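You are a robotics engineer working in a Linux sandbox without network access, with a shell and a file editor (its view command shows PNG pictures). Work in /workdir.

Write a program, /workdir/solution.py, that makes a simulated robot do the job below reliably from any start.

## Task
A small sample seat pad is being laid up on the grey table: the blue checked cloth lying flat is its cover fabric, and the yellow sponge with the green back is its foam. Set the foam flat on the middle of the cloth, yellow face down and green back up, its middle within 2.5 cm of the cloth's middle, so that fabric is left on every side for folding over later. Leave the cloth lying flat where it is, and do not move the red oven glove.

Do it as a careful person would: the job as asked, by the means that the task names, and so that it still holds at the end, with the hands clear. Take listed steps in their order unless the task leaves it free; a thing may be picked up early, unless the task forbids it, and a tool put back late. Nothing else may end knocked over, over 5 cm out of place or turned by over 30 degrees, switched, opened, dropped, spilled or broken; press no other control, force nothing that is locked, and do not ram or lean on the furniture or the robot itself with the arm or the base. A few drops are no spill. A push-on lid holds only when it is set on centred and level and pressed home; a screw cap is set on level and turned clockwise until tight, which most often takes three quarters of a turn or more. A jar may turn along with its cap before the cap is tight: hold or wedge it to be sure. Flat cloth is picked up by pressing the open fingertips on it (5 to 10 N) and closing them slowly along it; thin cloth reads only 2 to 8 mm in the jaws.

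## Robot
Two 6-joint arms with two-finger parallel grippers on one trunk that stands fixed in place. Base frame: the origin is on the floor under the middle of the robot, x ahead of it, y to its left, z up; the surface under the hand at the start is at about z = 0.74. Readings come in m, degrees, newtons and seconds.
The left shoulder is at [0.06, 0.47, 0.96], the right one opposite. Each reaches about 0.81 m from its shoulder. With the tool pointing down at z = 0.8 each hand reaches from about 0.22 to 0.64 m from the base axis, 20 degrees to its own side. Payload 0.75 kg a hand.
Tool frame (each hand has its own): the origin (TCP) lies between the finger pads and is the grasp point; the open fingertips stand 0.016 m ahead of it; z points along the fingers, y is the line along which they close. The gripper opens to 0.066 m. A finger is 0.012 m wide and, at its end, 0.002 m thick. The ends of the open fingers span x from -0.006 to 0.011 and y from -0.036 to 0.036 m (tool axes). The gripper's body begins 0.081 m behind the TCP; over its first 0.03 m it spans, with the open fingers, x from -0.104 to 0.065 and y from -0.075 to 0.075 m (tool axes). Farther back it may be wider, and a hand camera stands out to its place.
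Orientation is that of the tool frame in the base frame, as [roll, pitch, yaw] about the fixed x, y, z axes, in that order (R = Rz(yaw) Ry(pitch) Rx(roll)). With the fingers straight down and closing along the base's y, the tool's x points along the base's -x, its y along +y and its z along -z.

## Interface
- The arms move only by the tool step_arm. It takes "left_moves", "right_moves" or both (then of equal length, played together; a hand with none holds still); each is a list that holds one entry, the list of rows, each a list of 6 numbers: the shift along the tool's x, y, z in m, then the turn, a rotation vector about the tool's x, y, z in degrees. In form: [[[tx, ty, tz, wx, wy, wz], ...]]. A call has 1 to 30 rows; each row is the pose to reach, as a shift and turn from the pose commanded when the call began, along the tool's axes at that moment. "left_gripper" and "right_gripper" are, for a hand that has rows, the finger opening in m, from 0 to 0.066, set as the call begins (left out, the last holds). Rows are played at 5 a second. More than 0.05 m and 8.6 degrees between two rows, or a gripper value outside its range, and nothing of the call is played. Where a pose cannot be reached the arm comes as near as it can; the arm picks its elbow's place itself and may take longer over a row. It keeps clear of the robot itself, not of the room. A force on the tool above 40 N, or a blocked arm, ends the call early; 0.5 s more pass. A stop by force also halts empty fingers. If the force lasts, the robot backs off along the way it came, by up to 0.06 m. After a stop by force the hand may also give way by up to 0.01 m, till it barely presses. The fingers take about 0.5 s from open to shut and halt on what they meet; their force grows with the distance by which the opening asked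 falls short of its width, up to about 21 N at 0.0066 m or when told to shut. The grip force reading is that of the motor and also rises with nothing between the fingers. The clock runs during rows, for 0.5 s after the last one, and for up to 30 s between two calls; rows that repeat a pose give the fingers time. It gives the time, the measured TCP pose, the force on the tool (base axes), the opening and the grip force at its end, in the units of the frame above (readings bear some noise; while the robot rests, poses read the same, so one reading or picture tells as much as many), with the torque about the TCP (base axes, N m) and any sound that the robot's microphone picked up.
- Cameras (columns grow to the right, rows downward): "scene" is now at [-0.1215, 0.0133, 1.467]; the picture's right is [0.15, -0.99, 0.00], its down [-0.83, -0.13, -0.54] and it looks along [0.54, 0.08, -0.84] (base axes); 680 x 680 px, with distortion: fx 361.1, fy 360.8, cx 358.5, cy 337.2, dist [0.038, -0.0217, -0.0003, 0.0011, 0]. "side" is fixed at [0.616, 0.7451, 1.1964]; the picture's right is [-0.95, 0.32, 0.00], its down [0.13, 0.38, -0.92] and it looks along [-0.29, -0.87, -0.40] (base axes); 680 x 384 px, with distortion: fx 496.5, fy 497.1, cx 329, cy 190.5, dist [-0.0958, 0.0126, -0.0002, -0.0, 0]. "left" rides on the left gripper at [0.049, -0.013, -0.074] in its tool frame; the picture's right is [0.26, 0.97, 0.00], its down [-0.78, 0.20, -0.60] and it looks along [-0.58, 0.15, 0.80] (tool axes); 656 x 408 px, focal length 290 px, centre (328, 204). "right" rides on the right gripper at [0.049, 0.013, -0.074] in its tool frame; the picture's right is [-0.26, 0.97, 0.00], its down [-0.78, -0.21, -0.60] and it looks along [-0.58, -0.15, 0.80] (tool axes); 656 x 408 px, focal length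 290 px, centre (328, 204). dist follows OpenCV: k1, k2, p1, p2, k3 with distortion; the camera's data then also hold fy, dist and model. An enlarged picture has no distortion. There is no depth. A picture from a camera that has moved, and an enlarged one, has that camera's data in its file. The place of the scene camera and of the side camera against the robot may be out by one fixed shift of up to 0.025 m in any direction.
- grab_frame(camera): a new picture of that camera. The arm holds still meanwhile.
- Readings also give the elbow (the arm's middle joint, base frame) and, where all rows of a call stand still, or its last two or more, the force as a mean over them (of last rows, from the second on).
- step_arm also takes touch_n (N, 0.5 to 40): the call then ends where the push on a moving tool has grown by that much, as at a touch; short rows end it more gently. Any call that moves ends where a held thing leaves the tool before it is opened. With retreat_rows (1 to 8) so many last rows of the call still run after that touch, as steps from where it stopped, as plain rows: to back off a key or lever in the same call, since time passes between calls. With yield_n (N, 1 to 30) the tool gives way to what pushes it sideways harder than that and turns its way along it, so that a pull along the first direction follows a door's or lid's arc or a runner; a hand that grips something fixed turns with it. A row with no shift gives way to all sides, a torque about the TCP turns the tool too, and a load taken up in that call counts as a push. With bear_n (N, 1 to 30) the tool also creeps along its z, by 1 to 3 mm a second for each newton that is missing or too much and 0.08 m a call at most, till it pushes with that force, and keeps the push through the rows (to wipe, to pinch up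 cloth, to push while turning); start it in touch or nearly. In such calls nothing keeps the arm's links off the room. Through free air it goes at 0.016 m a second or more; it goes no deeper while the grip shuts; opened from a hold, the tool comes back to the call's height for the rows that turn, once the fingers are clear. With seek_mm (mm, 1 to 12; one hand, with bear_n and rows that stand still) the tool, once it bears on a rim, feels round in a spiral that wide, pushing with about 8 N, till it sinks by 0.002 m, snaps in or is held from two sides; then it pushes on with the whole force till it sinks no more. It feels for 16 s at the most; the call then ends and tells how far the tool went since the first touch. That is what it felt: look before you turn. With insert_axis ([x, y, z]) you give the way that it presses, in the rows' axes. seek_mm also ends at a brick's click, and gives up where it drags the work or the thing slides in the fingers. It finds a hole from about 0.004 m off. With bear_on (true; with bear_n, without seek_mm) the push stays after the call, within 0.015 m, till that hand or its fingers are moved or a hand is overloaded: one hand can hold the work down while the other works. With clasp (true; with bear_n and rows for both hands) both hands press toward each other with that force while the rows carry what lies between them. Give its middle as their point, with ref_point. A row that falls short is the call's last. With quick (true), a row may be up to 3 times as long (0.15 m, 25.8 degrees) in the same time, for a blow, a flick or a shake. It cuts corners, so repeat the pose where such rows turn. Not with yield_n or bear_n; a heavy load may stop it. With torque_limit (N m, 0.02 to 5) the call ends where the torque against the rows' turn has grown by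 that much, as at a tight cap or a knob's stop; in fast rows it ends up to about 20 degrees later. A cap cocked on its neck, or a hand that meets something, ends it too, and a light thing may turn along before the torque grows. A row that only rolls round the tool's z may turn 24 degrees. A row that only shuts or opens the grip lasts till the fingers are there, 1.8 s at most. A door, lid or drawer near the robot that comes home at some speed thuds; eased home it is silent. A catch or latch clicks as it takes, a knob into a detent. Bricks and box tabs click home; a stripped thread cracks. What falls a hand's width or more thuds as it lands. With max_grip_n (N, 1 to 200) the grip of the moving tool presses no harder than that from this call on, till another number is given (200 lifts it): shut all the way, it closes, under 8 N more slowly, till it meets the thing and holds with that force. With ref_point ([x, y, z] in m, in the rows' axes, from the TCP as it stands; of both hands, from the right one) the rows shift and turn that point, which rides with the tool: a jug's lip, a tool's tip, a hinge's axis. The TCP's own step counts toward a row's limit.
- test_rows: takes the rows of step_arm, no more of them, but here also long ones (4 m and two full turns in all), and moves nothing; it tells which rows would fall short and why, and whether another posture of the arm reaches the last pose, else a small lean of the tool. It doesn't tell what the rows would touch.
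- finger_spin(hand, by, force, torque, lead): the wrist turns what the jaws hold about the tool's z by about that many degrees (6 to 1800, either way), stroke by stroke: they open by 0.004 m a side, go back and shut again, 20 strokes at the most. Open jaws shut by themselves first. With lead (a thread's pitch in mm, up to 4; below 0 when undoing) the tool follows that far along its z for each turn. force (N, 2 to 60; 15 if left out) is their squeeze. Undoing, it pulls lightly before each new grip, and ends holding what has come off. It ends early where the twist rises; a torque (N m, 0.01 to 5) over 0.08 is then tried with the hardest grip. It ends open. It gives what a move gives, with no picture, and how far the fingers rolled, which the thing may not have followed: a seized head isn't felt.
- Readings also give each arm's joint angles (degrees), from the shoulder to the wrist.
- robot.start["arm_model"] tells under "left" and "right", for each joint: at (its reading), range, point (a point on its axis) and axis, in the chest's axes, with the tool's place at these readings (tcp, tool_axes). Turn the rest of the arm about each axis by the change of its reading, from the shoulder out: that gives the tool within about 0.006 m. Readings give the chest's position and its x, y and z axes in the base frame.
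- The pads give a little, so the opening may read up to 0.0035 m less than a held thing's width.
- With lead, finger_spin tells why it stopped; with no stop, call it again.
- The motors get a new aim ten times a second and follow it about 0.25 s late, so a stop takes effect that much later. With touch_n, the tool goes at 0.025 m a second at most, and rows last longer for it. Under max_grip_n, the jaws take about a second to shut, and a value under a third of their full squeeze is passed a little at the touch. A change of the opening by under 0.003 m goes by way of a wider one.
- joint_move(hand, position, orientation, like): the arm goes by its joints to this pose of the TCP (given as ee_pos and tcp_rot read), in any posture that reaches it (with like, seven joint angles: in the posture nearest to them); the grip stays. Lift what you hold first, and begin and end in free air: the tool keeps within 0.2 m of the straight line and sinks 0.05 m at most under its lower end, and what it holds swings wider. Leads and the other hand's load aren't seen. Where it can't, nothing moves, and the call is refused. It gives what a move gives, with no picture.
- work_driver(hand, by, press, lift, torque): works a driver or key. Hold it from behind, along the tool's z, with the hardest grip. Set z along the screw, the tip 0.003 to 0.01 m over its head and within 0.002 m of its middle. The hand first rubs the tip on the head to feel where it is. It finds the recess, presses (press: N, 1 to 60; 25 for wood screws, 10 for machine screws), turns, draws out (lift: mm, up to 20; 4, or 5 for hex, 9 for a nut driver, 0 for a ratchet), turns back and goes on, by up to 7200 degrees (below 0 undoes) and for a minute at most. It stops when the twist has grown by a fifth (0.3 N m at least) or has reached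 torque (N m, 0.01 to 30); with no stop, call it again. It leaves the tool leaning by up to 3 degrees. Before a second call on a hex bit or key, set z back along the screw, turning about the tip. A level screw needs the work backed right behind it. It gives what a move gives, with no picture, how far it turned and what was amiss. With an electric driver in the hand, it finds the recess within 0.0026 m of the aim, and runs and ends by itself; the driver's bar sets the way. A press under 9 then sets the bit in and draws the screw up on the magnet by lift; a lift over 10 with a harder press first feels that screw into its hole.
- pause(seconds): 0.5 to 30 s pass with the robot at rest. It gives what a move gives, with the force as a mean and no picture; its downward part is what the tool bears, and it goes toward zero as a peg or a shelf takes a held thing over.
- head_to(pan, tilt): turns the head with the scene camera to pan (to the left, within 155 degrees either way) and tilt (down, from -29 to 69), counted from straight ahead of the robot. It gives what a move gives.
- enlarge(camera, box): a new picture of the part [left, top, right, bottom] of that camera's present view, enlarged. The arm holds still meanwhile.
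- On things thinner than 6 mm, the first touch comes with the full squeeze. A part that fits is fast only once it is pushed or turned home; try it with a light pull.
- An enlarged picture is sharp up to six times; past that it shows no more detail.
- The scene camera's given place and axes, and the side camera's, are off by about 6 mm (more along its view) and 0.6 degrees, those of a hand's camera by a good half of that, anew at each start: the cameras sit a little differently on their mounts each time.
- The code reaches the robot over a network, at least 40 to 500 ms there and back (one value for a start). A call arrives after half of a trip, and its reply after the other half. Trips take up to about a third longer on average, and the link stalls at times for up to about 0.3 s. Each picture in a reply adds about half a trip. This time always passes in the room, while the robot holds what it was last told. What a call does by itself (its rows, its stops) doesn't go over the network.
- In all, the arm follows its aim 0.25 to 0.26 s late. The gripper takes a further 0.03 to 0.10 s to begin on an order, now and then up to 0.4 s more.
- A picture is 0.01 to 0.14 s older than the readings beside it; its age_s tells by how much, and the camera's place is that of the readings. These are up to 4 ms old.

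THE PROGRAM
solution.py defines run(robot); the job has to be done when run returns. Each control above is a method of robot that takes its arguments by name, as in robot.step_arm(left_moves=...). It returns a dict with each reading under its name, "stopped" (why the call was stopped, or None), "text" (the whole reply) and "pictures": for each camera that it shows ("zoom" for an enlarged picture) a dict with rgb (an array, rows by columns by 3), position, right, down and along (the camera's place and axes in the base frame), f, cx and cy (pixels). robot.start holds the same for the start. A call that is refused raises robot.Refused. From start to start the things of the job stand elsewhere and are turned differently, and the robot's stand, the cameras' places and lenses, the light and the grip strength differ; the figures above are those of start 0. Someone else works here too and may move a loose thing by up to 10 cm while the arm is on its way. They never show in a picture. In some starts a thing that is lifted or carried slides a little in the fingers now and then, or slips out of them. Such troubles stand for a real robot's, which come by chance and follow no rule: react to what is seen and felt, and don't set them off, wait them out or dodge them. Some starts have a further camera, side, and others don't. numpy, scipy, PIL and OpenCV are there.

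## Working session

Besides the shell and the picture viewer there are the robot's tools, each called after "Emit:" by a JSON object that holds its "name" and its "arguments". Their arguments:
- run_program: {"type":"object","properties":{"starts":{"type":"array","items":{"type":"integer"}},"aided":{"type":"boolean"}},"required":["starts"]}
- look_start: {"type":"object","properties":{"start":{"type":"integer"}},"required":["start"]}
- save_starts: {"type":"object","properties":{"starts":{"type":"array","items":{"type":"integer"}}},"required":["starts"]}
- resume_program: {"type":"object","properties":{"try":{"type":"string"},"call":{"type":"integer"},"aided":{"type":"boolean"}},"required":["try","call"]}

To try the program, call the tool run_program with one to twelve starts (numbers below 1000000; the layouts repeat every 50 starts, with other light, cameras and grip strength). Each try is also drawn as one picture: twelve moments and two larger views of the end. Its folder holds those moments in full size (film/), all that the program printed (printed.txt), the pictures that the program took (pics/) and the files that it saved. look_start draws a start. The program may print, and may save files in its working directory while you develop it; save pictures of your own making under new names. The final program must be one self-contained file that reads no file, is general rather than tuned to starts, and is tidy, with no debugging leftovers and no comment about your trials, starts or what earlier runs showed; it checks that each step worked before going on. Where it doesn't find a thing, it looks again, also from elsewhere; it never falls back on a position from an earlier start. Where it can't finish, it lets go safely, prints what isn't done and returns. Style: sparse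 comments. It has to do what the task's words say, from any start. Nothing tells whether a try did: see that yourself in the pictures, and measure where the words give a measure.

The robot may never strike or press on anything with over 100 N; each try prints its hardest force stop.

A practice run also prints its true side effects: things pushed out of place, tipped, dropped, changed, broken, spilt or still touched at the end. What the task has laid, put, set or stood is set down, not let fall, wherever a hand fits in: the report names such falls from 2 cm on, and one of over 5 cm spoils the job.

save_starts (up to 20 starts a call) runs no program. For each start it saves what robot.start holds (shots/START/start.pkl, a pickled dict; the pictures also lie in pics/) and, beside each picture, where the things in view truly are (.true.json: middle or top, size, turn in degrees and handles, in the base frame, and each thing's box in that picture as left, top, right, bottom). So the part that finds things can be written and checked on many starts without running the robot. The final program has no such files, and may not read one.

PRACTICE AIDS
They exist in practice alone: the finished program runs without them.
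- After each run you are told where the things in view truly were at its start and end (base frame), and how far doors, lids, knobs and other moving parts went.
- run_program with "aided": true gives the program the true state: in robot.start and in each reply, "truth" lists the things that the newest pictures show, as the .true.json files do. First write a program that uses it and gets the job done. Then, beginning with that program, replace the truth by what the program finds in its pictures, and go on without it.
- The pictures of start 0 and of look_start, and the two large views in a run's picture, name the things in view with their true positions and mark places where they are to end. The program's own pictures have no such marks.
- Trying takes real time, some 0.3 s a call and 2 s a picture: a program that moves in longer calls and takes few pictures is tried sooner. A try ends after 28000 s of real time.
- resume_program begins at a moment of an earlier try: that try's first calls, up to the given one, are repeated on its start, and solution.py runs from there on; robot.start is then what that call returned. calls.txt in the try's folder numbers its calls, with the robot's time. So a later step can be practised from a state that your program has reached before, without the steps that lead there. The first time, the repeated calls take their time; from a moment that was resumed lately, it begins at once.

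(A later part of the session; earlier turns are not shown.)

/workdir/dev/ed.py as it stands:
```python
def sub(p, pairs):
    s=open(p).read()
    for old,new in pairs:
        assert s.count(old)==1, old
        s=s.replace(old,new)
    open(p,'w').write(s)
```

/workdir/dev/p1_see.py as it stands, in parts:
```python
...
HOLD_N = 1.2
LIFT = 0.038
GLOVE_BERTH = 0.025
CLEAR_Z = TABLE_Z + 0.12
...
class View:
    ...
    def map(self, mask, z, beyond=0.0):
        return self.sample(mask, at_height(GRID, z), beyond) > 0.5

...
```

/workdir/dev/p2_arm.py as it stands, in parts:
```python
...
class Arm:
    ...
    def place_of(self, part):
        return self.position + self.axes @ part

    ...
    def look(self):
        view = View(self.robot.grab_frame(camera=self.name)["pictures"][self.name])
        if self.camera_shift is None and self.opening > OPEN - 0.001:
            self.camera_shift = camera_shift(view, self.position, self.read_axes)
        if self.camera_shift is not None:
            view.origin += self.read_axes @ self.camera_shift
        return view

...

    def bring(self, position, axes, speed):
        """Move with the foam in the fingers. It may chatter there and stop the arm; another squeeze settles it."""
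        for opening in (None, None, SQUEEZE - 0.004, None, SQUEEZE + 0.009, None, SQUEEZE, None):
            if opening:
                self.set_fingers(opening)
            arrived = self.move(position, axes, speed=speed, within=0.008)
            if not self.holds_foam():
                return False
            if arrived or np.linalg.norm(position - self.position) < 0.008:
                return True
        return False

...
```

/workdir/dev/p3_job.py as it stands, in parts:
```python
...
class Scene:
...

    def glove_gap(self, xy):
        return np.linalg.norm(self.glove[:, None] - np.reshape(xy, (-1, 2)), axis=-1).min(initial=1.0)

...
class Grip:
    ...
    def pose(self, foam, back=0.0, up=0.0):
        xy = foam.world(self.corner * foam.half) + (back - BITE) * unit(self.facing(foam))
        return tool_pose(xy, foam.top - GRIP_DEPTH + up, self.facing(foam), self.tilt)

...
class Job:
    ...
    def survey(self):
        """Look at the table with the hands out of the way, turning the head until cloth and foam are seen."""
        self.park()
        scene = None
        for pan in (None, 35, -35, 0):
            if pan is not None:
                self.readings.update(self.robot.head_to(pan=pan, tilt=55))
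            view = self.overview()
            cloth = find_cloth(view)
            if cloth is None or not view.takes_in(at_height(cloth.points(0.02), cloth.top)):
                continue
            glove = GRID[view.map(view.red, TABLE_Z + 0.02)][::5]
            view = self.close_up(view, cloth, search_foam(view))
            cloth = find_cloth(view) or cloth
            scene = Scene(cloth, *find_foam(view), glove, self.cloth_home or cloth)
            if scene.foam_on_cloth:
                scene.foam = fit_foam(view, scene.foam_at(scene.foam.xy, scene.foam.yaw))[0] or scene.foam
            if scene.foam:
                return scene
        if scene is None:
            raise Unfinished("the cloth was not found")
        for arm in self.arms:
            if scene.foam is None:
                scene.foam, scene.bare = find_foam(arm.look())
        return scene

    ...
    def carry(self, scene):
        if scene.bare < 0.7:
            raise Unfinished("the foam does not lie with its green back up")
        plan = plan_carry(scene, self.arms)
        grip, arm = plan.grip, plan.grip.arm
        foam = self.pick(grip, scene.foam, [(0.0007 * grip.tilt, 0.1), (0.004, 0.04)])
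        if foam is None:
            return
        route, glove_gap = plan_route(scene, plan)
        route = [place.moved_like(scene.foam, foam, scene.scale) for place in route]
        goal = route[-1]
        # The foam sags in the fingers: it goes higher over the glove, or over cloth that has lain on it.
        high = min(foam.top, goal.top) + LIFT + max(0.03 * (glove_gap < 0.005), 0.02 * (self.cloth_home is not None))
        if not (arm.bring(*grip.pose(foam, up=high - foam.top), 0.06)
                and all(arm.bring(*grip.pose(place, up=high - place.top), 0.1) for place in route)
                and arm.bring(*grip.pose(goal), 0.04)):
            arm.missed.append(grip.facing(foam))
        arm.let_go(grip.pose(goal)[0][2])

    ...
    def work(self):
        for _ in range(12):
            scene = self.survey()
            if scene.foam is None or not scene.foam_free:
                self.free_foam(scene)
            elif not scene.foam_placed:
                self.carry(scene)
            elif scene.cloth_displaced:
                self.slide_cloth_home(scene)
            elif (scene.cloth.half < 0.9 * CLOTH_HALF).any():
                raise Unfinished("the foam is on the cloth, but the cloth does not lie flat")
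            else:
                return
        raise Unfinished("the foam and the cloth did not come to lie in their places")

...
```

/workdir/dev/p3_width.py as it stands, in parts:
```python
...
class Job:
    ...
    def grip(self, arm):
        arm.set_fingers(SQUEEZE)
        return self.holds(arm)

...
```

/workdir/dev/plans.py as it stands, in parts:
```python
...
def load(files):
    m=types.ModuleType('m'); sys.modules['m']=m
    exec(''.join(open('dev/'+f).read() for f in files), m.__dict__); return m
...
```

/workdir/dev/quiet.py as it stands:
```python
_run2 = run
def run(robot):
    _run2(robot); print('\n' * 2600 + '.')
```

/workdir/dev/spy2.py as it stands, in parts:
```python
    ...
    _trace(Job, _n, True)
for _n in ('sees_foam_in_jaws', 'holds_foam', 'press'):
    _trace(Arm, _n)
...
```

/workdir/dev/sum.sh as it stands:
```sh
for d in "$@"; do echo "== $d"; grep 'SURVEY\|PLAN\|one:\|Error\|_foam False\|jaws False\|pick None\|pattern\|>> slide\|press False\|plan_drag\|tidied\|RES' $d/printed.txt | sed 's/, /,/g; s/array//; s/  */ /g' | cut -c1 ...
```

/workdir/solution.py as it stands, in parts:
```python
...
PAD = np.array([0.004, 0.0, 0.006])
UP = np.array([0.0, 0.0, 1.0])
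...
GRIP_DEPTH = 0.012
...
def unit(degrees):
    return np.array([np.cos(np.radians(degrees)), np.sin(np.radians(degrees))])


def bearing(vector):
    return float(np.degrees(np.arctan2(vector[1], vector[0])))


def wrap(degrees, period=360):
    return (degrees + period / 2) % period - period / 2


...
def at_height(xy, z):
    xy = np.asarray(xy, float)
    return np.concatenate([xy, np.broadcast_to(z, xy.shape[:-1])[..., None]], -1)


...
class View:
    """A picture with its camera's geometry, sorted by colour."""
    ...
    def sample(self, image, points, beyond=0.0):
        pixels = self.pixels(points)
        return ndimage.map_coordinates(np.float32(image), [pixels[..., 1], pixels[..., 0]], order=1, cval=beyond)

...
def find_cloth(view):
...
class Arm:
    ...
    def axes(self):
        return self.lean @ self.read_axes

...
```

View /workdir/dev/m.jpg

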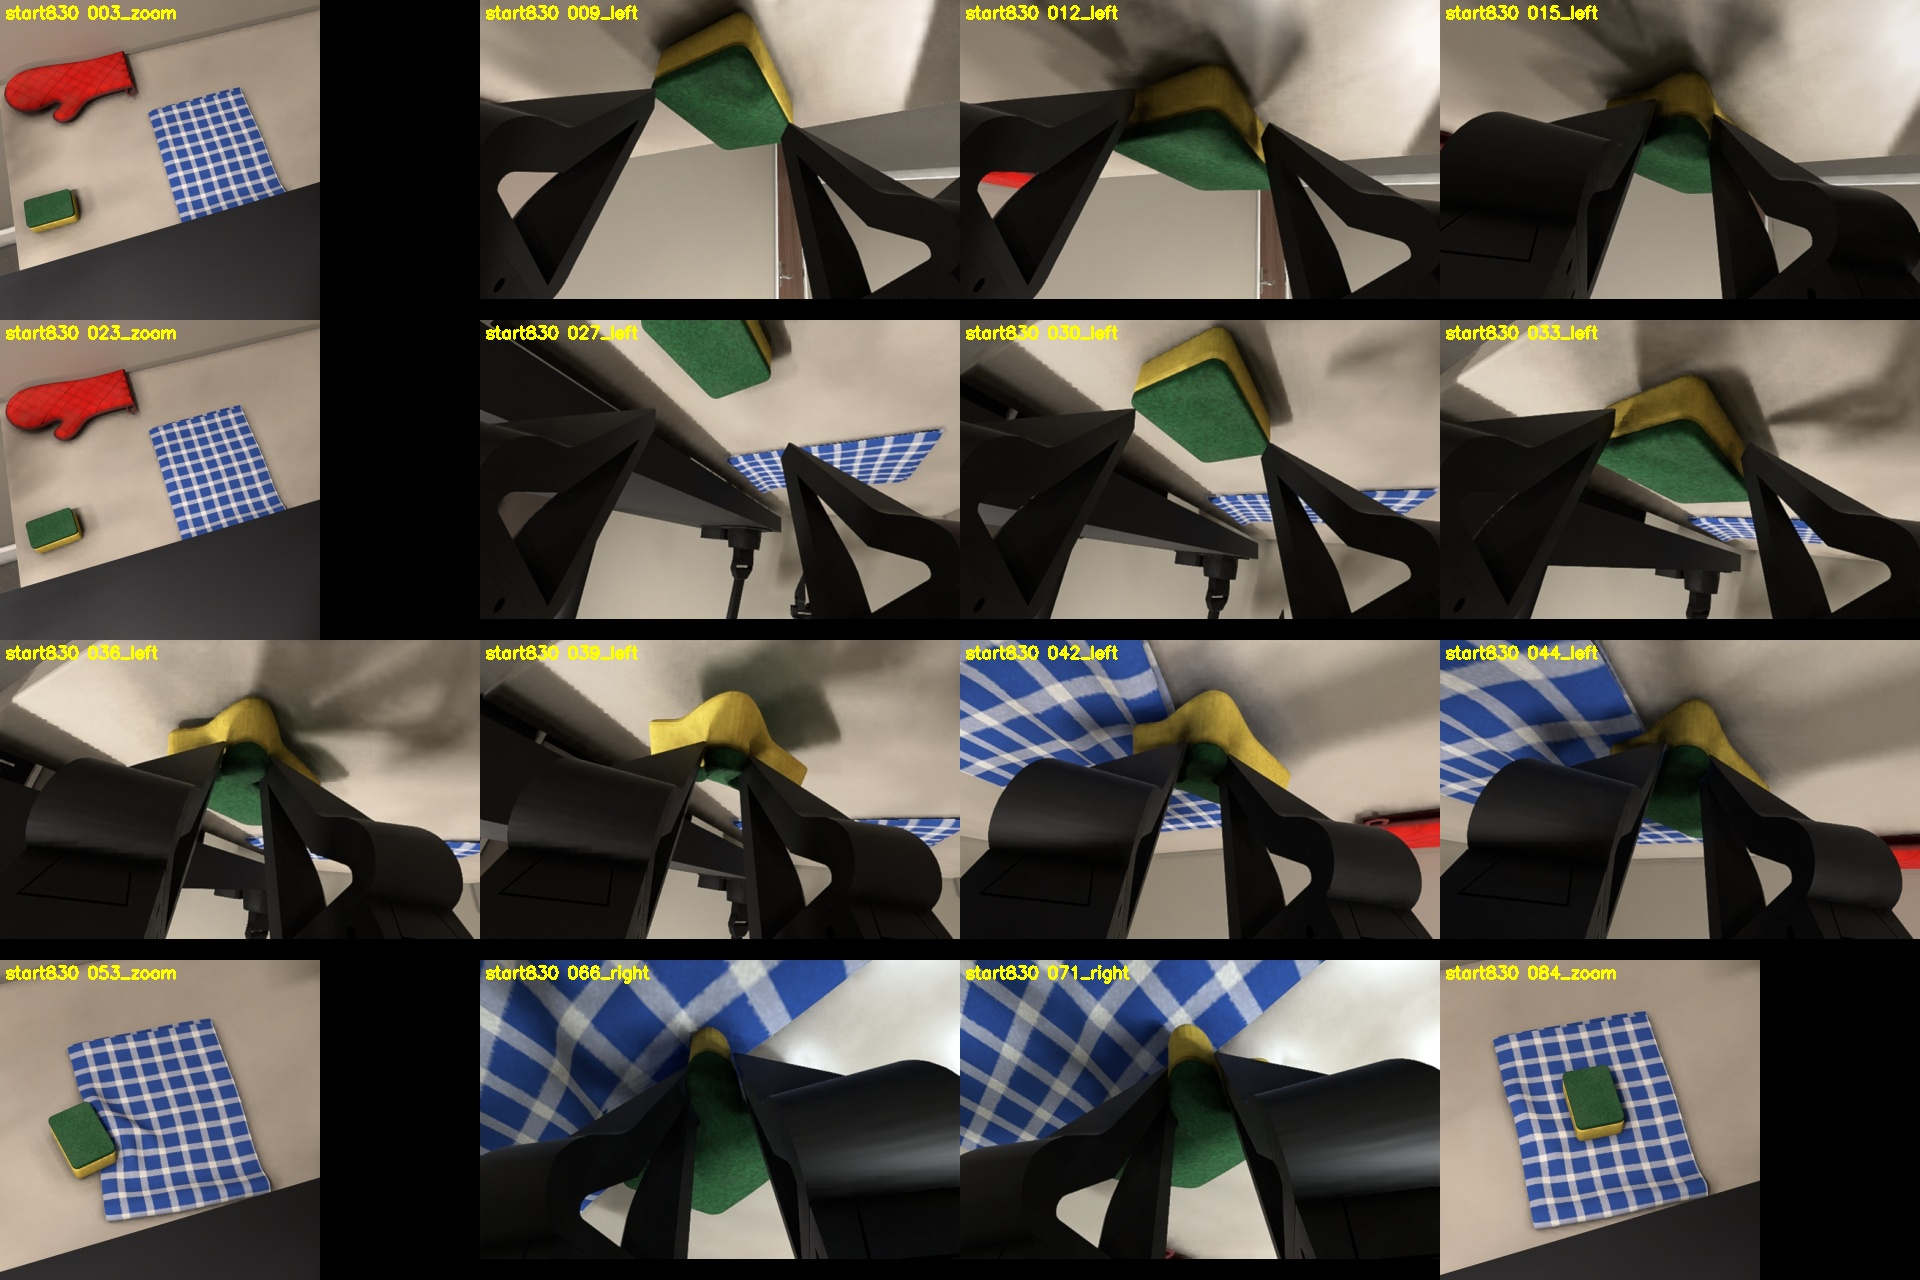

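```bash
cd /workdir; cat > dev/sag.py <<'EOF'
import sys,glob,pickle,numpy as np
sys.path.insert(0,'/workdir')
from solution import *
rows=[]
for f in sorted(glob.glob('runs/0[2-4]*/c*_left.pkl')+glob.glob('runs/0[2-4]*/c*_right.pkl')):
    r=pickle.load(open(f,'rb')); h=f.split('_')[-1][:-4]
    if r[h+'_gripper_width']>0.04 or r[h+'_gripper_force']<1.2: continue
    t={x['name']:x for x in r.get('truth') or []}
    if 'sponge' not in t: continue
    p=np.array(r[h+'_ee_pos'])
    if p[2]<0.785: continue
    s=t['sponge']
    rows.append(f)
    if len(rows)<3: print(s)
print(len(rows)); pickle.dump(rows,open('/tmp/sagrows.pkl','wb'))
import collections; print(collections.Counter(f.split('/')[1][:3] for f in rows))
EOF
python3 dev/sag.py; ls runs | cut -c1-3 | uniq -c | tr '\n' ' '; cat runs/051_start830/pics/039_left.json; nproc
```

```text
{'name': 'sponge', 'centre': [0.368, 0.192, 0.781], 'corners': [[0.336, 0.144, 0.765], [0.392, 0.139, 0.766], [0.388, 0.237, 0.795], [0.339, 0.239, 0.773]], 'top_z': 0.802}
{'name': 'sponge', 'centre': [0.366, 0.185, 0.805], 'corners': [[0.334, 0.139, 0.783], [0.393, 0.135, 0.808], [0.388, 0.228, 0.803], [0.336, 0.232, 0.804]], 'top_z': 0.832}
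131
Counter({'046': 36, '029': 27, '045': 22, '047': 20, '030': 17, '024': 7, '025': 2})
      1 004       1 005       3 006       4 007       4 008       4 009       4 010       3 011       3 012      10 013       8 014      12 015       9 016       4 017      12 018      12 019      12 020      12 021       1 022       1 023       4 024       3 025      10 026      10 027      10 028       9 029       4 030      10 031       1 032       8 033      10 034      10 035      10 036      10 037      10 038       5 039      10 040      10 041      10 042      10 043      10 044       7 045       7 046       9 047      10 048      10 049      10 050      10 051      10 052 {"position": [0.37, 0.3668, 0.847], "right": [0.8892, -0.4425, -0.1162], "down": [-0.1106, -0.4543, 0.8839], "along": [-0.444, -0.7732, -0.453], "f": 290.4, "cx": 328.0, "cy": 204.0, "age_s": 0.115}2
```

```bash
cd /workdir; cat dev/bias.py | head -30; cat runs/051_start830/pics/003_zoom.json
```

```text
import glob,re,numpy as np
for f in sorted(glob.glob('runs/0[2-4]*/printed.txt'),key=lambda f:(int(f.split('start')[1].split('/')[0])%50,f)):
    n=int(f.split('start')[1].split('/')[0])
    if n%50 not in (2,6,7,10,25,28,46): continue
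    R=[]
    for l in open(f):
        m=re.match(r'SURVEY cloth \[([^]]*)\] (\S+) .*bare (\S+) .* C\[([^]]*)\]',l)
        if m: R.append((np.array(m[1].split(),float),float(m[2]),float(m[3]),np.array(m[4].split(','),float)[:2]))
    flat=[r for r in R[1:] if r[2]>.95]
    if flat:
        cam=flat[0][0]-flat[0][3]
        print(f.split('/')[1],n%50,'home bias mm',((R[0][0]-cam-R[0][3])*1000).round(),'last',((R[-1][0]-cam-R[-1][3])*1000).round(),'true end shift',((R[-1][3]-R[0][3])*1000).round())
{"position": [-0.1423, -0.0217, 1.4523], "right": [-0.3189, -0.9478, 0.0], "down": [-0.8791, 0.2957, -0.3738], "along": [0.3542, -0.1192, -0.9275], "f": 816.2, "cx": 524.9, "cy": 526.2, "age_s": 0.117}
```

```bash
cd /workdir; cat > dev/nudge.py <<'EOF'
import sys,glob,json,numpy as np,cv2
sys.path.insert(0,'/workdir')
from solution import *
def load(f):
    p=json.load(open(f[:-4]+'.json')); p['rgb']=cv2.imread(f)[...,::-1]; return View(p)
if __name__=='__main__':
  for d in sys.argv[1:]:
    n=int(d.split('start')[1])
    if n%50 in (2,8,10,14,16,18,25,28,32,46,49): continue
    zs=sorted(glob.glob(d+'/pics/*zoom*.png'))
    if len(zs)<2: continue
    a,b=find_cloth(load(zs[0])),find_cloth(load(zs[-1]))
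    if a is None or b is None: print(d,'none'); continue
    s=(b.xy-a.xy)*1000
    if np.linalg.norm(s)>2.5: print(d,s.round(),round(wrap(b.yaw-a.yaw,180)),len(zs),flush=True)
EOF
(python3 dev/nudge.py runs/03[4-9]_* > /tmp/n1.txt &  python3 dev/nudge.py runs/04[0-48-9]_* runs/05*_* > /tmp/n2.txt; wait); cat /tmp/n1.txt /tmp/n2.txt
```

```text
runs/034_start607 [-2.  1.] 0 6
runs/037_start633 [2. 2.] 0 2
runs/040_start707 [-3.  1.] 0 6
runs/043_start730 [ 0. -3.] 0 2
runs/048_start807 [-3.  0.] 0 6
runs/050_start827 [3. 2.] 0 2
runs/050_start829 [ 3. -5.] 0 3
runs/051_start830 [ 30. -99.] -6 4
```

```bash
cd /workdir; cat > dev/sag2.py <<'EOF'
import sys,glob,pickle,numpy as np
sys.path.insert(0,'/workdir')
from solution import *
np.set_printoptions(precision=3,suppress=True,linewidth=200)
def sag_seen(view,pad,axes):
    away=-at_height(unit(bearing(axes[:,0])),0)
    ang=np.arange(0,91,3)
    out=[]
    for a in ang:
        c,s=unit(a)
        p=pad+0.062*(c*away-s*UP)+GRIP_DEPTH*(s*away+c*UP)
        pts=p+np.linspace(-0.02,0.02,21)[:,None]*axes[:,1]
        out.append(view.sample(view.green,pts).max())
    out=np.array(out)>0.5
    return ang[out.argmax()] if out.any() else 99
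if __name__=='__main__':
  for f in pickle.load(open('/tmp/sagrows.pkl','rb')):
    r=pickle.load(open(f,'rb')); h=f.split('_')[-1][:-4]
    s={x['name']:x for x in r['truth']}['sponge']
    ax=Rotation.from_euler('xyz',r[h+'_tcp_rot'],degrees=True).as_matrix(); pad=r[h+'_ee_pos']+ax@PAD
    v=View(r['pictures'][h]); c=np.array(s['corners'])
    print(f[5:-4],'tilt',round(np.degrees(np.arccos(-ax[2,2]))),'pad',round(pad[2],3),'top',s['top_z'],'ctr',s['centre'][2],'top-ctr',round(1000*(s['top_z']-s['centre'][2])),'clear',round(1000*(2*s['centre'][2]-s['top_z']-.74)),'seen',sag_seen(v,pad,ax),'g',r[h+'_gripper_force'])
EOF
python3 dev/sag2.py
```

```text
024_start16/c031_left tilt 16 pad 0.784 top 0.802 ctr 0.781 top-ctr 21 clear 20 seen 0 g 20.4
024_start16/c036_left tilt 16 pad 0.813 top 0.832 ctr 0.805 top-ctr 27 clear 38 seen 6 g 20.9
024_start216/c030_left tilt 16 pad 0.786 top 0.803 ctr 0.782 top-ctr 21 clear 21 seen 6 g 21.5
024_start216/c035_left tilt 15 pad 0.814 top 0.831 ctr 0.805 top-ctr 26 clear 39 seen 12 g 21.8
024_start249/c031_left tilt 12 pad 0.781 top 0.806 ctr 0.772 top-ctr 34 clear -2 seen 6 g 1.8
024_start49/c031_left tilt 12 pad 0.783 top 0.798 ctr 0.77 top-ctr 28 clear 2 seen 12 g 21.6
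024_start49/c036_left tilt 13 pad 0.811 top 0.828 ctr 0.791 top-ctr 37 clear 14 seen 21 g 21.2
025_start8/c046_left tilt 14 pad 0.782 top 0.792 ctr 0.767 top-ctr 25 clear 2 seen 15 g 21.1
025_start8/c052_left tilt 14 pad 0.779 top 0.789 ctr 0.765 top-ctr 24 clear 1 seen 15 g 33.0
029_start0/c042_right tilt 1 pad 0.815 top 0.83 ctr 0.809 top-ctr 21 clear 48 seen 0 g 6.6
029_start0/c044_right tilt 2 pad 0.817 top 0.833 ctr 0.812 top-ctr 21 clear 51 seen 0 g 5.5
029_start1/c022_left tilt 14 pad 0.792 top 0.812 ctr 0.793 top-ctr 19 clear 34 seen 0 g 8.3
029_start1/c024_left tilt 15 pad 0.789 top 0.81 ctr 0.79 top-ctr 20 clear 30 seen 0 g 8.0
029_start11/c043_left tilt 13 pad 0.813 top 0.83 ctr 0.81 top-ctr 20 clear 50 seen 3 g 8.6
029_start11/c045_left tilt 13 pad 0.808 top 0.825 ctr 0.805 top-ctr 20 clear 45 seen 6 g 8.2
029_start20/c016_left tilt 16 pad 0.796 top 0.81 ctr 0.79 top-ctr 20 clear 30 seen 0 g 8.6
029_start20/c040_right tilt 1 pad 0.806 top 0.821 ctr 0.796 top-ctr 25 clear 31 seen 9 g 8.1
029_start20/c042_right tilt 1 pad 0.803 top 0.819 ctr 0.793 top-ctr 26 clear 27 seen 9 g 7.3
029_start23/c015_right tilt 7 pad 0.789 top 0.802 ctr 0.783 top-ctr 19 clear 24 seen 0 g 8.0
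029_start23/c035_right tilt 2 pad 0.796 top 0.81 ctr 0.788 top-ctr 22 clear 26 seen 3 g 2.4
029_start23/c037_right tilt 2 pad 0.805 top 0.819 ctr 0.797 top-ctr 22 clear 35 seen 0 g 7.2
029_start3/c016_left tilt 8 pad 0.796 top 0.815 ctr 0.792 top-ctr 23 clear 29 seen 0 g 7.8
029_start3/c019_left tilt 7 pad 0.792 top 0.813 ctr 0.79 top-ctr 23 clear 27 seen 0 g 8.2
029_start3/c040_right tilt 1 pad 0.797 top 0.811 ctr 0.793 top-ctr 18 clear 35 seen 0 g 5.0
029_start3/c042_right tilt 2 pad 0.805 top 0.819 ctr 0.8 top-ctr 19 clear 41 seen 0 g 5.7
029_start4/c015_left tilt 15 pad 0.797 top 0.811 ctr 0.792 top-ctr 19 clear 33 seen 3 g 8.6
029_start4/c037_left tilt 15 pad 0.795 top 0.811 ctr 0.79 top-ctr 21 clear 29 seen 3 g 7.9
029_start4/c039_left tilt 15 pad 0.794 top 0.812 ctr 0.79 top-ctr 22 clear 28 seen 3 g 7.9
029_start5/c015_right tilt 14 pad 0.787 top 0.806 ctr 0.785 top-ctr 21 clear 24 seen 0 g 8.9
029_start5/c065_right tilt 15 pad 0.81 top 0.828 ctr 0.806 top-ctr 22 clear 44 seen 6 g 7.9
029_start5/c067_right tilt 15 pad 0.812 top 0.829 ctr 0.807 top-ctr 22 clear 45 seen 6 g 7.6
029_start5/c069_right tilt 14 pad 0.808 top 0.825 ctr 0.802 top-ctr 23 clear 39 seen 6 g 3.5
029_start5/c073_right tilt 16 pad 0.816 top 0.833 ctr 0.811 top-ctr 22 clear 49 seen 6 g 11.8
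029_start9/c015_right tilt 32 pad 0.805 top 0.818 ctr 0.799 top-ctr 19 clear 40 seen 0 g 7.4
029_start9/c035_right tilt 2 pad 0.8 top 0.813 ctr 0.785 top-ctr 28 clear 17 seen 6 g 7.7
029_start9/c037_right tilt 3 pad 0.807 top 0.821 ctr 0.794 top-ctr 27 clear 27 seen 6 g 7.0
030_start19/c016_left tilt 2 pad 0.796 top 0.81 ctr 0.786 top-ctr 24 clear 22 seen 0 g 8.3
030_start19/c018_left tilt 1 pad 0.797 top 0.81 ctr 0.788 top-ctr 22 clear 26 seen 0 g 8.5
030_start19/c038_right tilt 2 pad 0.789 top 0.806 ctr 0.78 top-ctr 26 clear 14 seen 9 g 7.8
030_start19/c040_right tilt 1 pad 0.8 top 0.815 ctr 0.79 top-ctr 25 clear 25 seen 9 g 8.5
030_start36/c014_left tilt 2 pad 0.792 top 0.806 ctr 0.785 top-ctr 21 clear 24 seen 6 g 7.4
030_start36/c016_left tilt 3 pad 0.793 top 0.808 ctr 0.786 top-ctr 22 clear 24 seen 6 g 7.5
030_start36/c036_right tilt 15 pad 0.794 top 0.817 ctr 0.797 top-ctr 20 clear 37 seen 0 g 6.1
030_start36/c038_right tilt 16 pad 0.802 top 0.827 ctr 0.806 top-ctr 21 clear 45 seen 0 g 5.0
030_start38/c015_left tilt 2 pad 0.808 top 0.82 ctr 0.798 top-ctr 22 clear 36 seen 9 g 7.1
030_start38/c017_left tilt 2 pad 0.808 top 0.818 ctr 0.797 top-ctr 21 clear 36 seen 9 g 7.4
030_start38/c037_right tilt 3 pad 0.804 top 0.816 ctr 0.795 top-ctr 21 clear 34 seen 0 g 7.1
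030_start38/c039_right tilt 4 pad 0.812 top 0.824 ctr 0.803 top-ctr 21 clear 42 seen 0 g 6.5
030_start43/c017_left tilt 3 pad 0.794 top 0.81 ctr 0.79 top-ctr 20 clear 30 seen 0 g 10.1
030_start43/c019_left tilt 3 pad 0.795 top 0.813 ctr 0.792 top-ctr 21 clear 31 seen 0 g 12.0
030_start43/c021_left tilt 3 pad 0.795 top 0.813 ctr 0.792 top-ctr 21 clear 31 seen 0 g 4.6
030_start43/c041_right tilt 2 pad 0.789 top 0.805 ctr 0.786 top-ctr 19 clear 27 seen 0 g 5.8
030_start43/c043_right tilt 1 pad 0.796 top 0.813 ctr 0.792 top-ctr 21 clear 31 seen 0 g 5.3
045_start552/c068_right tilt 6 pad 0.813 top 0.825 ctr 0.808 top-ctr 17 clear 51 seen 0 g 7.2
045_start552/c070_right tilt 8 pad 0.818 top 0.84 ctr 0.819 top-ctr 21 clear 58 seen 0 g 5.1
045_start552/c102_right tilt 2 pad 0.818 top 0.833 ctr 0.813 top-ctr 20 clear 53 seen 0 g 7.5
045_start552/c104_right tilt 2 pad 0.824 top 0.838 ctr 0.818 top-ctr 20 clear 58 seen 0 g 7.6
045_start552/c124_right tilt 3 pad 0.815 top 0.83 ctr 0.809 top-ctr 21 clear 48 seen 3 g 6.5
045_start552/c126_right tilt 2 pad 0.824 top 0.838 ctr 0.817 top-ctr 21 clear 56 seen 3 g 6.9
045_start646/c054_right tilt 22 pad 0.812 top 0.826 ctr 0.808 top-ctr 18 clear 50 seen 3 g 8.3
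045_start646/c056_right tilt 23 pad 0.82 top 0.833 ctr 0.816 top-ctr 17 clear 59 seen 3 g 8.3
045_start702/c053_right tilt 6 pad 0.812 top 0.824 ctr 0.804 top-ctr 20 clear 44 seen 3 g 8.1
045_start702/c055_right tilt 7 pad 0.819 top 0.834 ctr 0.815 top-ctr 19 clear 56 seen 0 g 8.3
045_start710/c052_right tilt 24 pad 0.816 top 0.829 ctr 0.811 top-ctr 18 clear 53 seen 3 g 9.3
045_start710/c054_right tilt 24 pad 0.822 top 0.833 ctr 0.816 top-ctr 17 clear 59 seen 0 g 7.6
045_start710/c056_right tilt 23 pad 0.812 top 0.823 ctr 0.805 top-ctr 18 clear 47 seen 3 g 8.3
045_start725/c070_left tilt 2 pad 0.818 top 0.832 ctr 0.811 top-ctr 21 clear 50 seen 0 g 8.0
045_start725/c072_left tilt 2 pad 0.813 top 0.826 ctr 0.805 top-ctr 21 clear 44 seen 0 g 8.0
045_start728/c075_right tilt 26 pad 0.823 top 0.836 ctr 0.817 top-ctr 19 clear 58 seen 0 g 8.2
045_start728/c077_right tilt 27 pad 0.826 top 0.838 ctr 0.817 top-ctr 21 clear 56 seen 0 g 8.6
045_start728/c109_right tilt 4 pad 0.82 top 0.834 ctr 0.808 top-ctr 26 clear 42 seen 3 g 8.3
045_start728/c111_right tilt 5 pad 0.823 top 0.838 ctr 0.812 top-ctr 26 clear 46 seen 0 g 8.3
045_start746/c051_right tilt 22 pad 0.818 top 0.832 ctr 0.815 top-ctr 17 clear 58 seen 6 g 9.5
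045_start746/c053_right tilt 22 pad 0.819 top 0.833 ctr 0.815 top-ctr 18 clear 57 seen 6 g 1.4
045_start746/c055_right tilt 22 pad 0.816 top 0.829 ctr 0.81 top-ctr 19 clear 51 seen 6 g 7.8
046_start552/c079_right tilt 2 pad 0.815 top 0.829 ctr 0.809 top-ctr 20 clear 49 seen 0 g 5.0
046_start552/c081_right tilt 1 pad 0.82 top 0.836 ctr 0.815 top-ctr 21 clear 54 seen 0 g 4.8
046_start552/c113_right tilt 2 pad 0.818 top 0.833 ctr 0.813 top-ctr 20 clear 53 seen 3 g 7.1
046_start552/c115_right tilt 2 pad 0.823 top 0.838 ctr 0.818 top-ctr 20 clear 58 seen 3 g 6.9
046_start646/c062_right tilt 14 pad 0.811 top 0.824 ctr 0.805 top-ctr 19 clear 46 seen 6 g 7.8
046_start646/c064_right tilt 16 pad 0.821 top 0.832 ctr 0.813 top-ctr 19 clear 54 seen 6 g 7.9
046_start646/c093_right tilt 3 pad 0.819 top 0.837 ctr 0.817 top-ctr 20 clear 57 seen 0 g 7.3
046_start646/c095_right tilt 3 pad 0.821 top 0.839 ctr 0.818 top-ctr 21 clear 57 seen 0 g 7.4
046_start646/c114_right tilt 4 pad 0.816 top 0.834 ctr 0.811 top-ctr 23 clear 48 seen 3 g 7.9
046_start646/c116_right tilt 3 pad 0.818 top 0.835 ctr 0.813 top-ctr 22 clear 51 seen 0 g 7.7
046_start646/c135_right tilt 3 pad 0.817 top 0.834 ctr 0.813 top-ctr 21 clear 52 seen 0 g 7.2
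046_start646/c137_right tilt 3 pad 0.82 top 0.836 ctr 0.816 top-ctr 20 clear 56 seen 0 g 7.1
046_start646/c157_right tilt 3 pad 0.815 top 0.832 ctr 0.811 top-ctr 21 clear 50 seen 0 g 8.0
046_start646/c159_right tilt 3 pad 0.818 top 0.836 ctr 0.815 top-ctr 21 clear 54 seen 0 g 7.4
046_start646/c178_right tilt 4 pad 0.818 top 0.838 ctr 0.815 top-ctr 23 clear 52 seen 0 g 7.4
046_start646/c180_right tilt 3 pad 0.818 top 0.837 ctr 0.814 top-ctr 23 clear 51 seen 0 g 8.1
046_start646/c200_right tilt 3 pad 0.814 top 0.832 ctr 0.812 top-ctr 20 clear 52 seen 0 g 7.6
046_start646/c202_right tilt 3 pad 0.818 top 0.836 ctr 0.816 top-ctr 20 clear 56 seen 0 g 7.4
046_start646/c221_right tilt 3 pad 0.82 top 0.84 ctr 0.815 top-ctr 25 clear 50 seen 3 g 7.8
046_start646/c223_right tilt 3 pad 0.817 top 0.838 ctr 0.812 top-ctr 26 clear 46 seen 3 g 8.3
046_start702/c053_right tilt 6 pad 0.813 top 0.826 ctr 0.808 top-ctr 18 clear 50 seen 0 g 7.5
046_start702/c055_right tilt 7 pad 0.82 top 0.834 ctr 0.816 top-ctr 18 clear 58 seen 0 g 7.6
046_start710/c054_right tilt 24 pad 0.811 top 0.823 ctr 0.805 top-ctr 18 clear 47 seen 3 g 8.1
046_start710/c056_right tilt 24 pad 0.824 top 0.835 ctr 0.817 top-ctr 18 clear 59 seen 3 g 8.5
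046_start710/c088_right tilt 1 pad 0.815 top 0.833 ctr 0.807 top-ctr 26 clear 41 seen 6 g 8.6
046_start710/c090_right tilt 1 pad 0.822 top 0.839 ctr 0.814 top-ctr 25 clear 49 seen 6 g 8.5
046_start725/c070_left tilt 1 pad 0.819 top 0.832 ctr 0.811 top-ctr 21 clear 50 seen 0 g 7.4
046_start725/c072_left tilt 2 pad 0.814 top 0.826 ctr 0.804 top-ctr 22 clear 42 seen 0 g 7.5
046_start725/c109_left tilt 1 pad 0.818 top 0.833 ctr 0.813 top-ctr 20 clear 53 seen 0 g 11.1
046_start725/c111_left tilt 1 pad 0.822 top 0.836 ctr 0.816 top-ctr 20 clear 56 seen 0 g 10.9
046_start728/c056_right tilt 25 pad 0.822 top 0.835 ctr 0.815 top-ctr 20 clear 55 seen 0 g 8.1
046_start728/c058_right tilt 26 pad 0.827 top 0.839 ctr 0.82 top-ctr 19 clear 61 seen 0 g 8.7
046_start728/c085_right tilt 4 pad 0.817 top 0.832 ctr 0.812 top-ctr 20 clear 52 seen 0 g 6.8
046_start728/c087_right tilt 4 pad 0.823 top 0.837 ctr 0.817 top-ctr 20 clear 57 seen 0 g 7.3
046_start746/c053_right tilt 22 pad 0.819 top 0.829 ctr 0.809 top-ctr 20 clear 49 seen 15 g 7.5
046_start746/c055_right tilt 23 pad 0.82 top 0.829 ctr 0.809 top-ctr 20 clear 49 seen 15 g 7.3
047_start352/c051_right tilt 6 pad 0.814 top 0.83 ctr 0.807 top-ctr 23 clear 44 seen 6 g 7.7
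047_start352/c053_right tilt 7 pad 0.82 top 0.837 ctr 0.815 top-ctr 22 clear 53 seen 6 g 7.3
047_start396/c053_right tilt 8 pad 0.812 top 0.826 ctr 0.805 top-ctr 21 clear 44 seen 3 g 7.8
047_start396/c055_right tilt 9 pad 0.821 top 0.833 ctr 0.813 top-ctr 20 clear 53 seen 3 g 7.9
047_start546/c053_right tilt 22 pad 0.812 top 0.823 ctr 0.801 top-ctr 22 clear 39 seen 12 g 7.0
047_start546/c055_right tilt 23 pad 0.822 top 0.831 ctr 0.809 top-ctr 22 clear 47 seen 12 g 7.6
047_start602/c053_right tilt 6 pad 0.811 top 0.826 ctr 0.803 top-ctr 23 clear 40 seen 9 g 8.2
047_start602/c055_right tilt 7 pad 0.822 top 0.837 ctr 0.816 top-ctr 21 clear 55 seen 6 g 8.3
047_start610/c061_right tilt 16 pad 0.814 top 0.828 ctr 0.811 top-ctr 17 clear 54 seen 0 g 7.5
047_start610/c063_right tilt 17 pad 0.822 top 0.836 ctr 0.818 top-ctr 18 clear 60 seen 0 g 7.2
047_start610/c092_right tilt 1 pad 0.818 top 0.835 ctr 0.811 top-ctr 24 clear 47 seen 0 g 7.7
047_start610/c094_right tilt 1 pad 0.821 top 0.837 ctr 0.814 top-ctr 23 clear 51 seen 0 g 7.4
047_start625/c071_left tilt 1 pad 0.822 top 0.835 ctr 0.813 top-ctr 22 clear 51 seen 6 g 7.5
047_start625/c074_left tilt 2 pad 0.818 top 0.832 ctr 0.81 top-ctr 22 clear 48 seen 6 g 7.4
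047_start628/c053_right tilt 33 pad 0.817 top 0.829 ctr 0.808 top-ctr 21 clear 47 seen 0 g 7.2
047_start628/c055_right tilt 34 pad 0.824 top 0.842 ctr 0.822 top-ctr 20 clear 62 seen 0 g 8.3
047_start646/c063_right tilt 15 pad 0.812 top 0.828 ctr 0.808 top-ctr 20 clear 48 seen 3 g 8.4
047_start646/c065_right tilt 17 pad 0.821 top 0.834 ctr 0.816 top-ctr 18 clear 58 seen 3 g 7.9
047_start702/c053_right tilt 6 pad 0.812 top 0.825 ctr 0.804 top-ctr 21 clear 43 seen 3 g 8.1
047_start702/c055_right tilt 7 pad 0.819 top 0.833 ctr 0.814 top-ctr 19 clear 55 seen 3 g 8.1
```

```bash
cd /workdir; cat > dev/sag3.py <<'EOF'
import sys,glob,json,numpy as np
sys.path.insert(0,'/workdir'); sys.path.insert(0,'/workdir/dev')
from solution import *
from sag2 import sag_seen
from nudge import load
CAM={'left':([0.049,-0.013,-0.074],[[0.26,0.97,0],[-0.78,0.20,-0.60],[-0.58,0.15,0.80]]),'right':([0.049,0.013,-0.074],[[-0.26,0.97,0],[-0.78,-0.21,-0.60],[-0.58,-0.15,0.80]])}
def tool(f):
    h=f.split('_')[-1][:-4]; p=json.load(open(f[:-4]+'.json'))
    A=np.array([p[k] for k in ('right','down','along')]).T
    ax=Rotation.from_matrix(A@np.array(CAM[h][1])).as_matrix()
    return np.array(p['position'])-ax@CAM[h][0],ax
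if __name__=='__main__':
 for d in sys.argv[1:]:
    n=int(d.split('start')[1])
    if n%50 in (8,14,16,18,32,49): continue
    o=[]
    for f in sorted(glob.glob(d+'/pics/*_left.png')+glob.glob(d+'/pics/*_right.png')):
        pos,ax=tool(f); pad=pos+ax@PAD
        if not 0.78<pad[2]<0.84: continue
        v=load(f)
        if v.sample(v.dark,np.array([pos+ax@[0.006,y,-0.008] for y in (-0.021,0.021)])).min()<0.5: continue
        o.append(f"{f.split('/')[-1][:5]} t{np.degrees(np.arccos(-ax[2,2])):.0f} z{(pad[2]-.74)*1000:.0f} s{sag_seen(v,pad,ax)}")
    print(d[5:],' | '.join(o),flush=True)
EOF
(python3 dev/sag3.py runs/03[4-9]_* runs/04[01]_* > /tmp/n1.txt &  python3 dev/sag3.py runs/04[2-48-9]_* runs/05*_* > /tmp/n2.txt; wait); cat /tmp/n1.txt /tmp/n2.txt | grep -E 's(1[2-9]|[2-9][0-9])|633|730|827|829'; cat /tmp/n?.txt | grep -oE ' s[0-9]+' | sort | uniq -c; cat /tmp/n?.txt | grep -oE ' z[0-9]+' | sort | uniq -c | tr '\n' ' '
```

```text
035_start613 016_l t8 z59 s9 | 019_l t7 z55 s12
036_start627 018_r t14 z62 s9 | 021_r t14 z60 s12
037_start633 017_r t16 z53 s0 | 020_r t16 z57 s0 | 022_r t16 z57 s0
037_start637 018_r t30 z57 s15 | 021_r t32 z58 s12
042_start724 016_r t8 z52 s6 | 019_r t8 z57 s12
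043_start730 017_l t22 z59 s0 | 020_l t24 z53 s0
043_start738 016_l t2 z59 s3 | 018_l t3 z55 s3 | 042_r t4 z56 s0 | 045_r t4 z56 s0 | 047_r t4 z56 s15 | 050_r t4 z60 s15
044_start742 017_r t16 z51 s18 | 019_r t17 z63 s24
044_start746 061_r t22 z78 s12 | 063_r t22 z80 s24
050_start827 018_r t21 z51 s12 | 021_r t21 z61 s30
050_start828 077_r t25 z82 s0 | 079_r t26 z85 s0 | 104_r t3 z76 s0 | 106_r t4 z82 s0 | 108_r t4 z71 s0 | 111_r t4 z71 s0 | 115_r t3 z64 s18
050_start829 016_l t28 z59 s6 | 020_l t29 z52 s18 | 044_r t1 z60 s9 | 047_r t2 z61 s9
051_start830 039_l t27 z56 s33 | 042_l t30 z55 s21 | 071_r t2 z56 s9 | 074_r t2 z64 s9
051_start837 017_r t20 z45 s6 | 019_r t21 z45 s6 | 024_r t20 z46 s6 | 026_r t20 z47 s3 | 030_r t20 z45 s0 | 032_r t20 z45 s3 | 037_r t20 z46 s6 | 039_r t21 z51 s3 | 041_r t21 z53 s9 | 044_r t21 z55 s12
052_start844 020_r t4 z57 s12 | 023_r t3 z63 s12
    207  s0
      9  s12
      3  s15
      3  s18
      1  s21
      2  s24
     46  s3
      1  s30
      1  s33
     30  s6
     25  s9
      4  z45       2  z46       2  z47       1  z48       2  z49       2  z50      14  z51      20  z52      16  z53      17  z54      19  z55      28  z56      30  z57      18  z58      27  z59      29  z60      14  z61      18  z62       8  z63       3  z64       2  z65       1  z66       1  z67       1  z69       2  z70       5  z71       4  z72       2  z73       3  z74       1  z76       2  z77       6  z78       7  z79       5  z80       3  z81       6  z82       1  z83       1  z85       1  z87 
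```

```bash
cd /workdir/dev && cat > /tmp/e.py <<'EOF'
import sys; sys.path.insert(0,'/workdir/dev')
from ed import sub
sub('/workdir/dev/p1_see.py',[('LIFT = 0.038\n','LIFT = 0.041\nOVERHANG = 0.094\nMOST_SAG = 0.04\n')])
sub('/workdir/dev/p2_arm.py',[('''    def bring(self, position, axes, speed):''','''    def foam_sag(self):
        """How far the held foam's free end hangs down, going by how much of its back shows between the fingers."""
        view = self.look()
        away = at_height(-unit(bearing(self.axes[:, 0])), 0.0)
        across = self.place_of(PAD) + np.linspace(-0.02, 0.02, 21)[:, None] * self.axes[:, 1]
        for cos, sin in map(unit, range(0, 90, 3)):
            on_back = across + OVERHANG * 2 / 3 * (cos * away - sin * UP) + GRIP_DEPTH * (sin * away + cos * UP)
            if view.sample(view.green, on_back).max() > 0.5:
                return OVERHANG * sin
        return OVERHANG

    def bring(self, position, axes, speed):''')])
sub('/workdir/dev/p3_job.py',[('''        # The foam sags in the fingers: it goes higher over the glove, or over cloth that has lain on it.
''','''        # The foam goes higher over the glove, or over cloth that has been stirred.
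'''),
('''        if not (arm.bring(*grip.pose(foam, up=high - foam.top), 0.06)
                and all(arm.bring(*grip.pose(place, up=high - place.top), 0.1) for place in route)
''','''        sag = arm.foam_sag() if arm.bring(*grip.pose(foam, up=high - foam.top), 0.06) else np.inf
        if sag > 0.007:
            route.insert(0, foam)
        if not (sag < MOST_SAG
                and all(arm.bring(*grip.pose(place, up=high + sag - place.top), 0.1) for place in route)
'''),
('''    def glove_gap(self, xy):''','''    def cloth_pushed(self, before):
        """The cloth has gone the same way as the foam since that earlier scene."""
        if not (before and before.foam and self.foam):
            return False
        shifts = self.cloth.xy - before.cloth.xy, self.foam.xy - before.foam.xy
        return min(map(np.linalg.norm, shifts)) > 0.01 and abs(wrap(bearing(shifts[0]) - bearing(shifts[1]))) < 60

    def glove_gap(self, xy):'''),
('''        for _ in range(12):
            scene = self.survey()
''','''        scene = None
        for _ in range(14):
            before, scene = scene, self.survey()
            if scene.cloth_pushed(before):
                self.cloth_home = scene.home = before.home
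''')])
EOF
python3 /tmp/e.py; cd /workdir; cat > /tmp/nosag.py <<'EOF'
LIFT = 0.038
_fs = Arm.foam_sag
Arm.foam_sag = lambda s: 0.0
EOF
sed -i "s/print('\\\\n' \* 2600 + '.')/print(' ' * 2600 + '.')/" dev/quiet.py; sed -i "s/'holds_foam', 'press')/'holds_foam', 'press', 'foam_sag')/" dev/spy2.py dev/spy.py; sed -i "s/SURVEY\\\\|/SURVEY\\\\|foam_sag\\\\|/" dev/sum.sh; cat dev/sum.sh; sh dev/mk.sh /tmp/nosag.py dev/spy.py dev/spy2.py dev/quiet.py
```

```text
for d in "$@"; do echo "== $d"; grep 'SURVEY\|foam_sag\|PLAN\|one:\|Error\|_foam False\|jaws False\|pick None\|pattern\|>> slide\|press False\|plan_drag\|tidied\|RES' $d/printed.txt | sed 's/, /,/g; s/array//; s/  */ /g' | cut -c1-220; done; date
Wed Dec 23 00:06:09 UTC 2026
```

Emit:
{"name": "run_program", "arguments": {"starts": [830], "aided": true}}

```text
start 830: the program ran to its end; ended at 47 s after 28 calls; force stops 0; side effects: none; picture: runs/053_start830/film.png
truly, at the start (base frame, m): sponge middle [0.329, 0.264, 0.756]; staff table top [0.43, -0.175, 0.74], turned 90.0 degrees; tea towel middle [0.37, -0.102, 0.743], its own corners [[0.537, -0.216, 0.741], [0.535, -0.211, 0.743], [0.528, -0.212, 0.744], [0.524, -0.212, 0.746]], 26% lying open; oven glove middle [0.647, 0.179, 0.754], turned 90.0 degrees
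truly, at the end (base frame, m): sponge middle [0.379, -0.1, 0.76]; staff table top [0.43, -0.175, 0.74], turned 90.0 degrees; tea towel middle [0.372, -0.107, 0.743], its own corners [[0.539, -0.22, 0.741], [0.538, -0.215, 0.743], [0.531, -0.216, 0.744], [0.526, -0.216, 0.746]], 27% lying open
                                                                                                                                                                                                                                                                                                                                                                                                                                                                                                                                                                                                                                                                                                                                                                                                                                                                                                                                                                                                                                                                                                                                                                                                                                                                                                                                                                                                                                                                                                                                                                                                                                                                                                                                                                                                                                                                                                                                                                                                                                                                                                                                                                                      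                                                                                                                                                                                                                                                                                                                                                                                                            .
```

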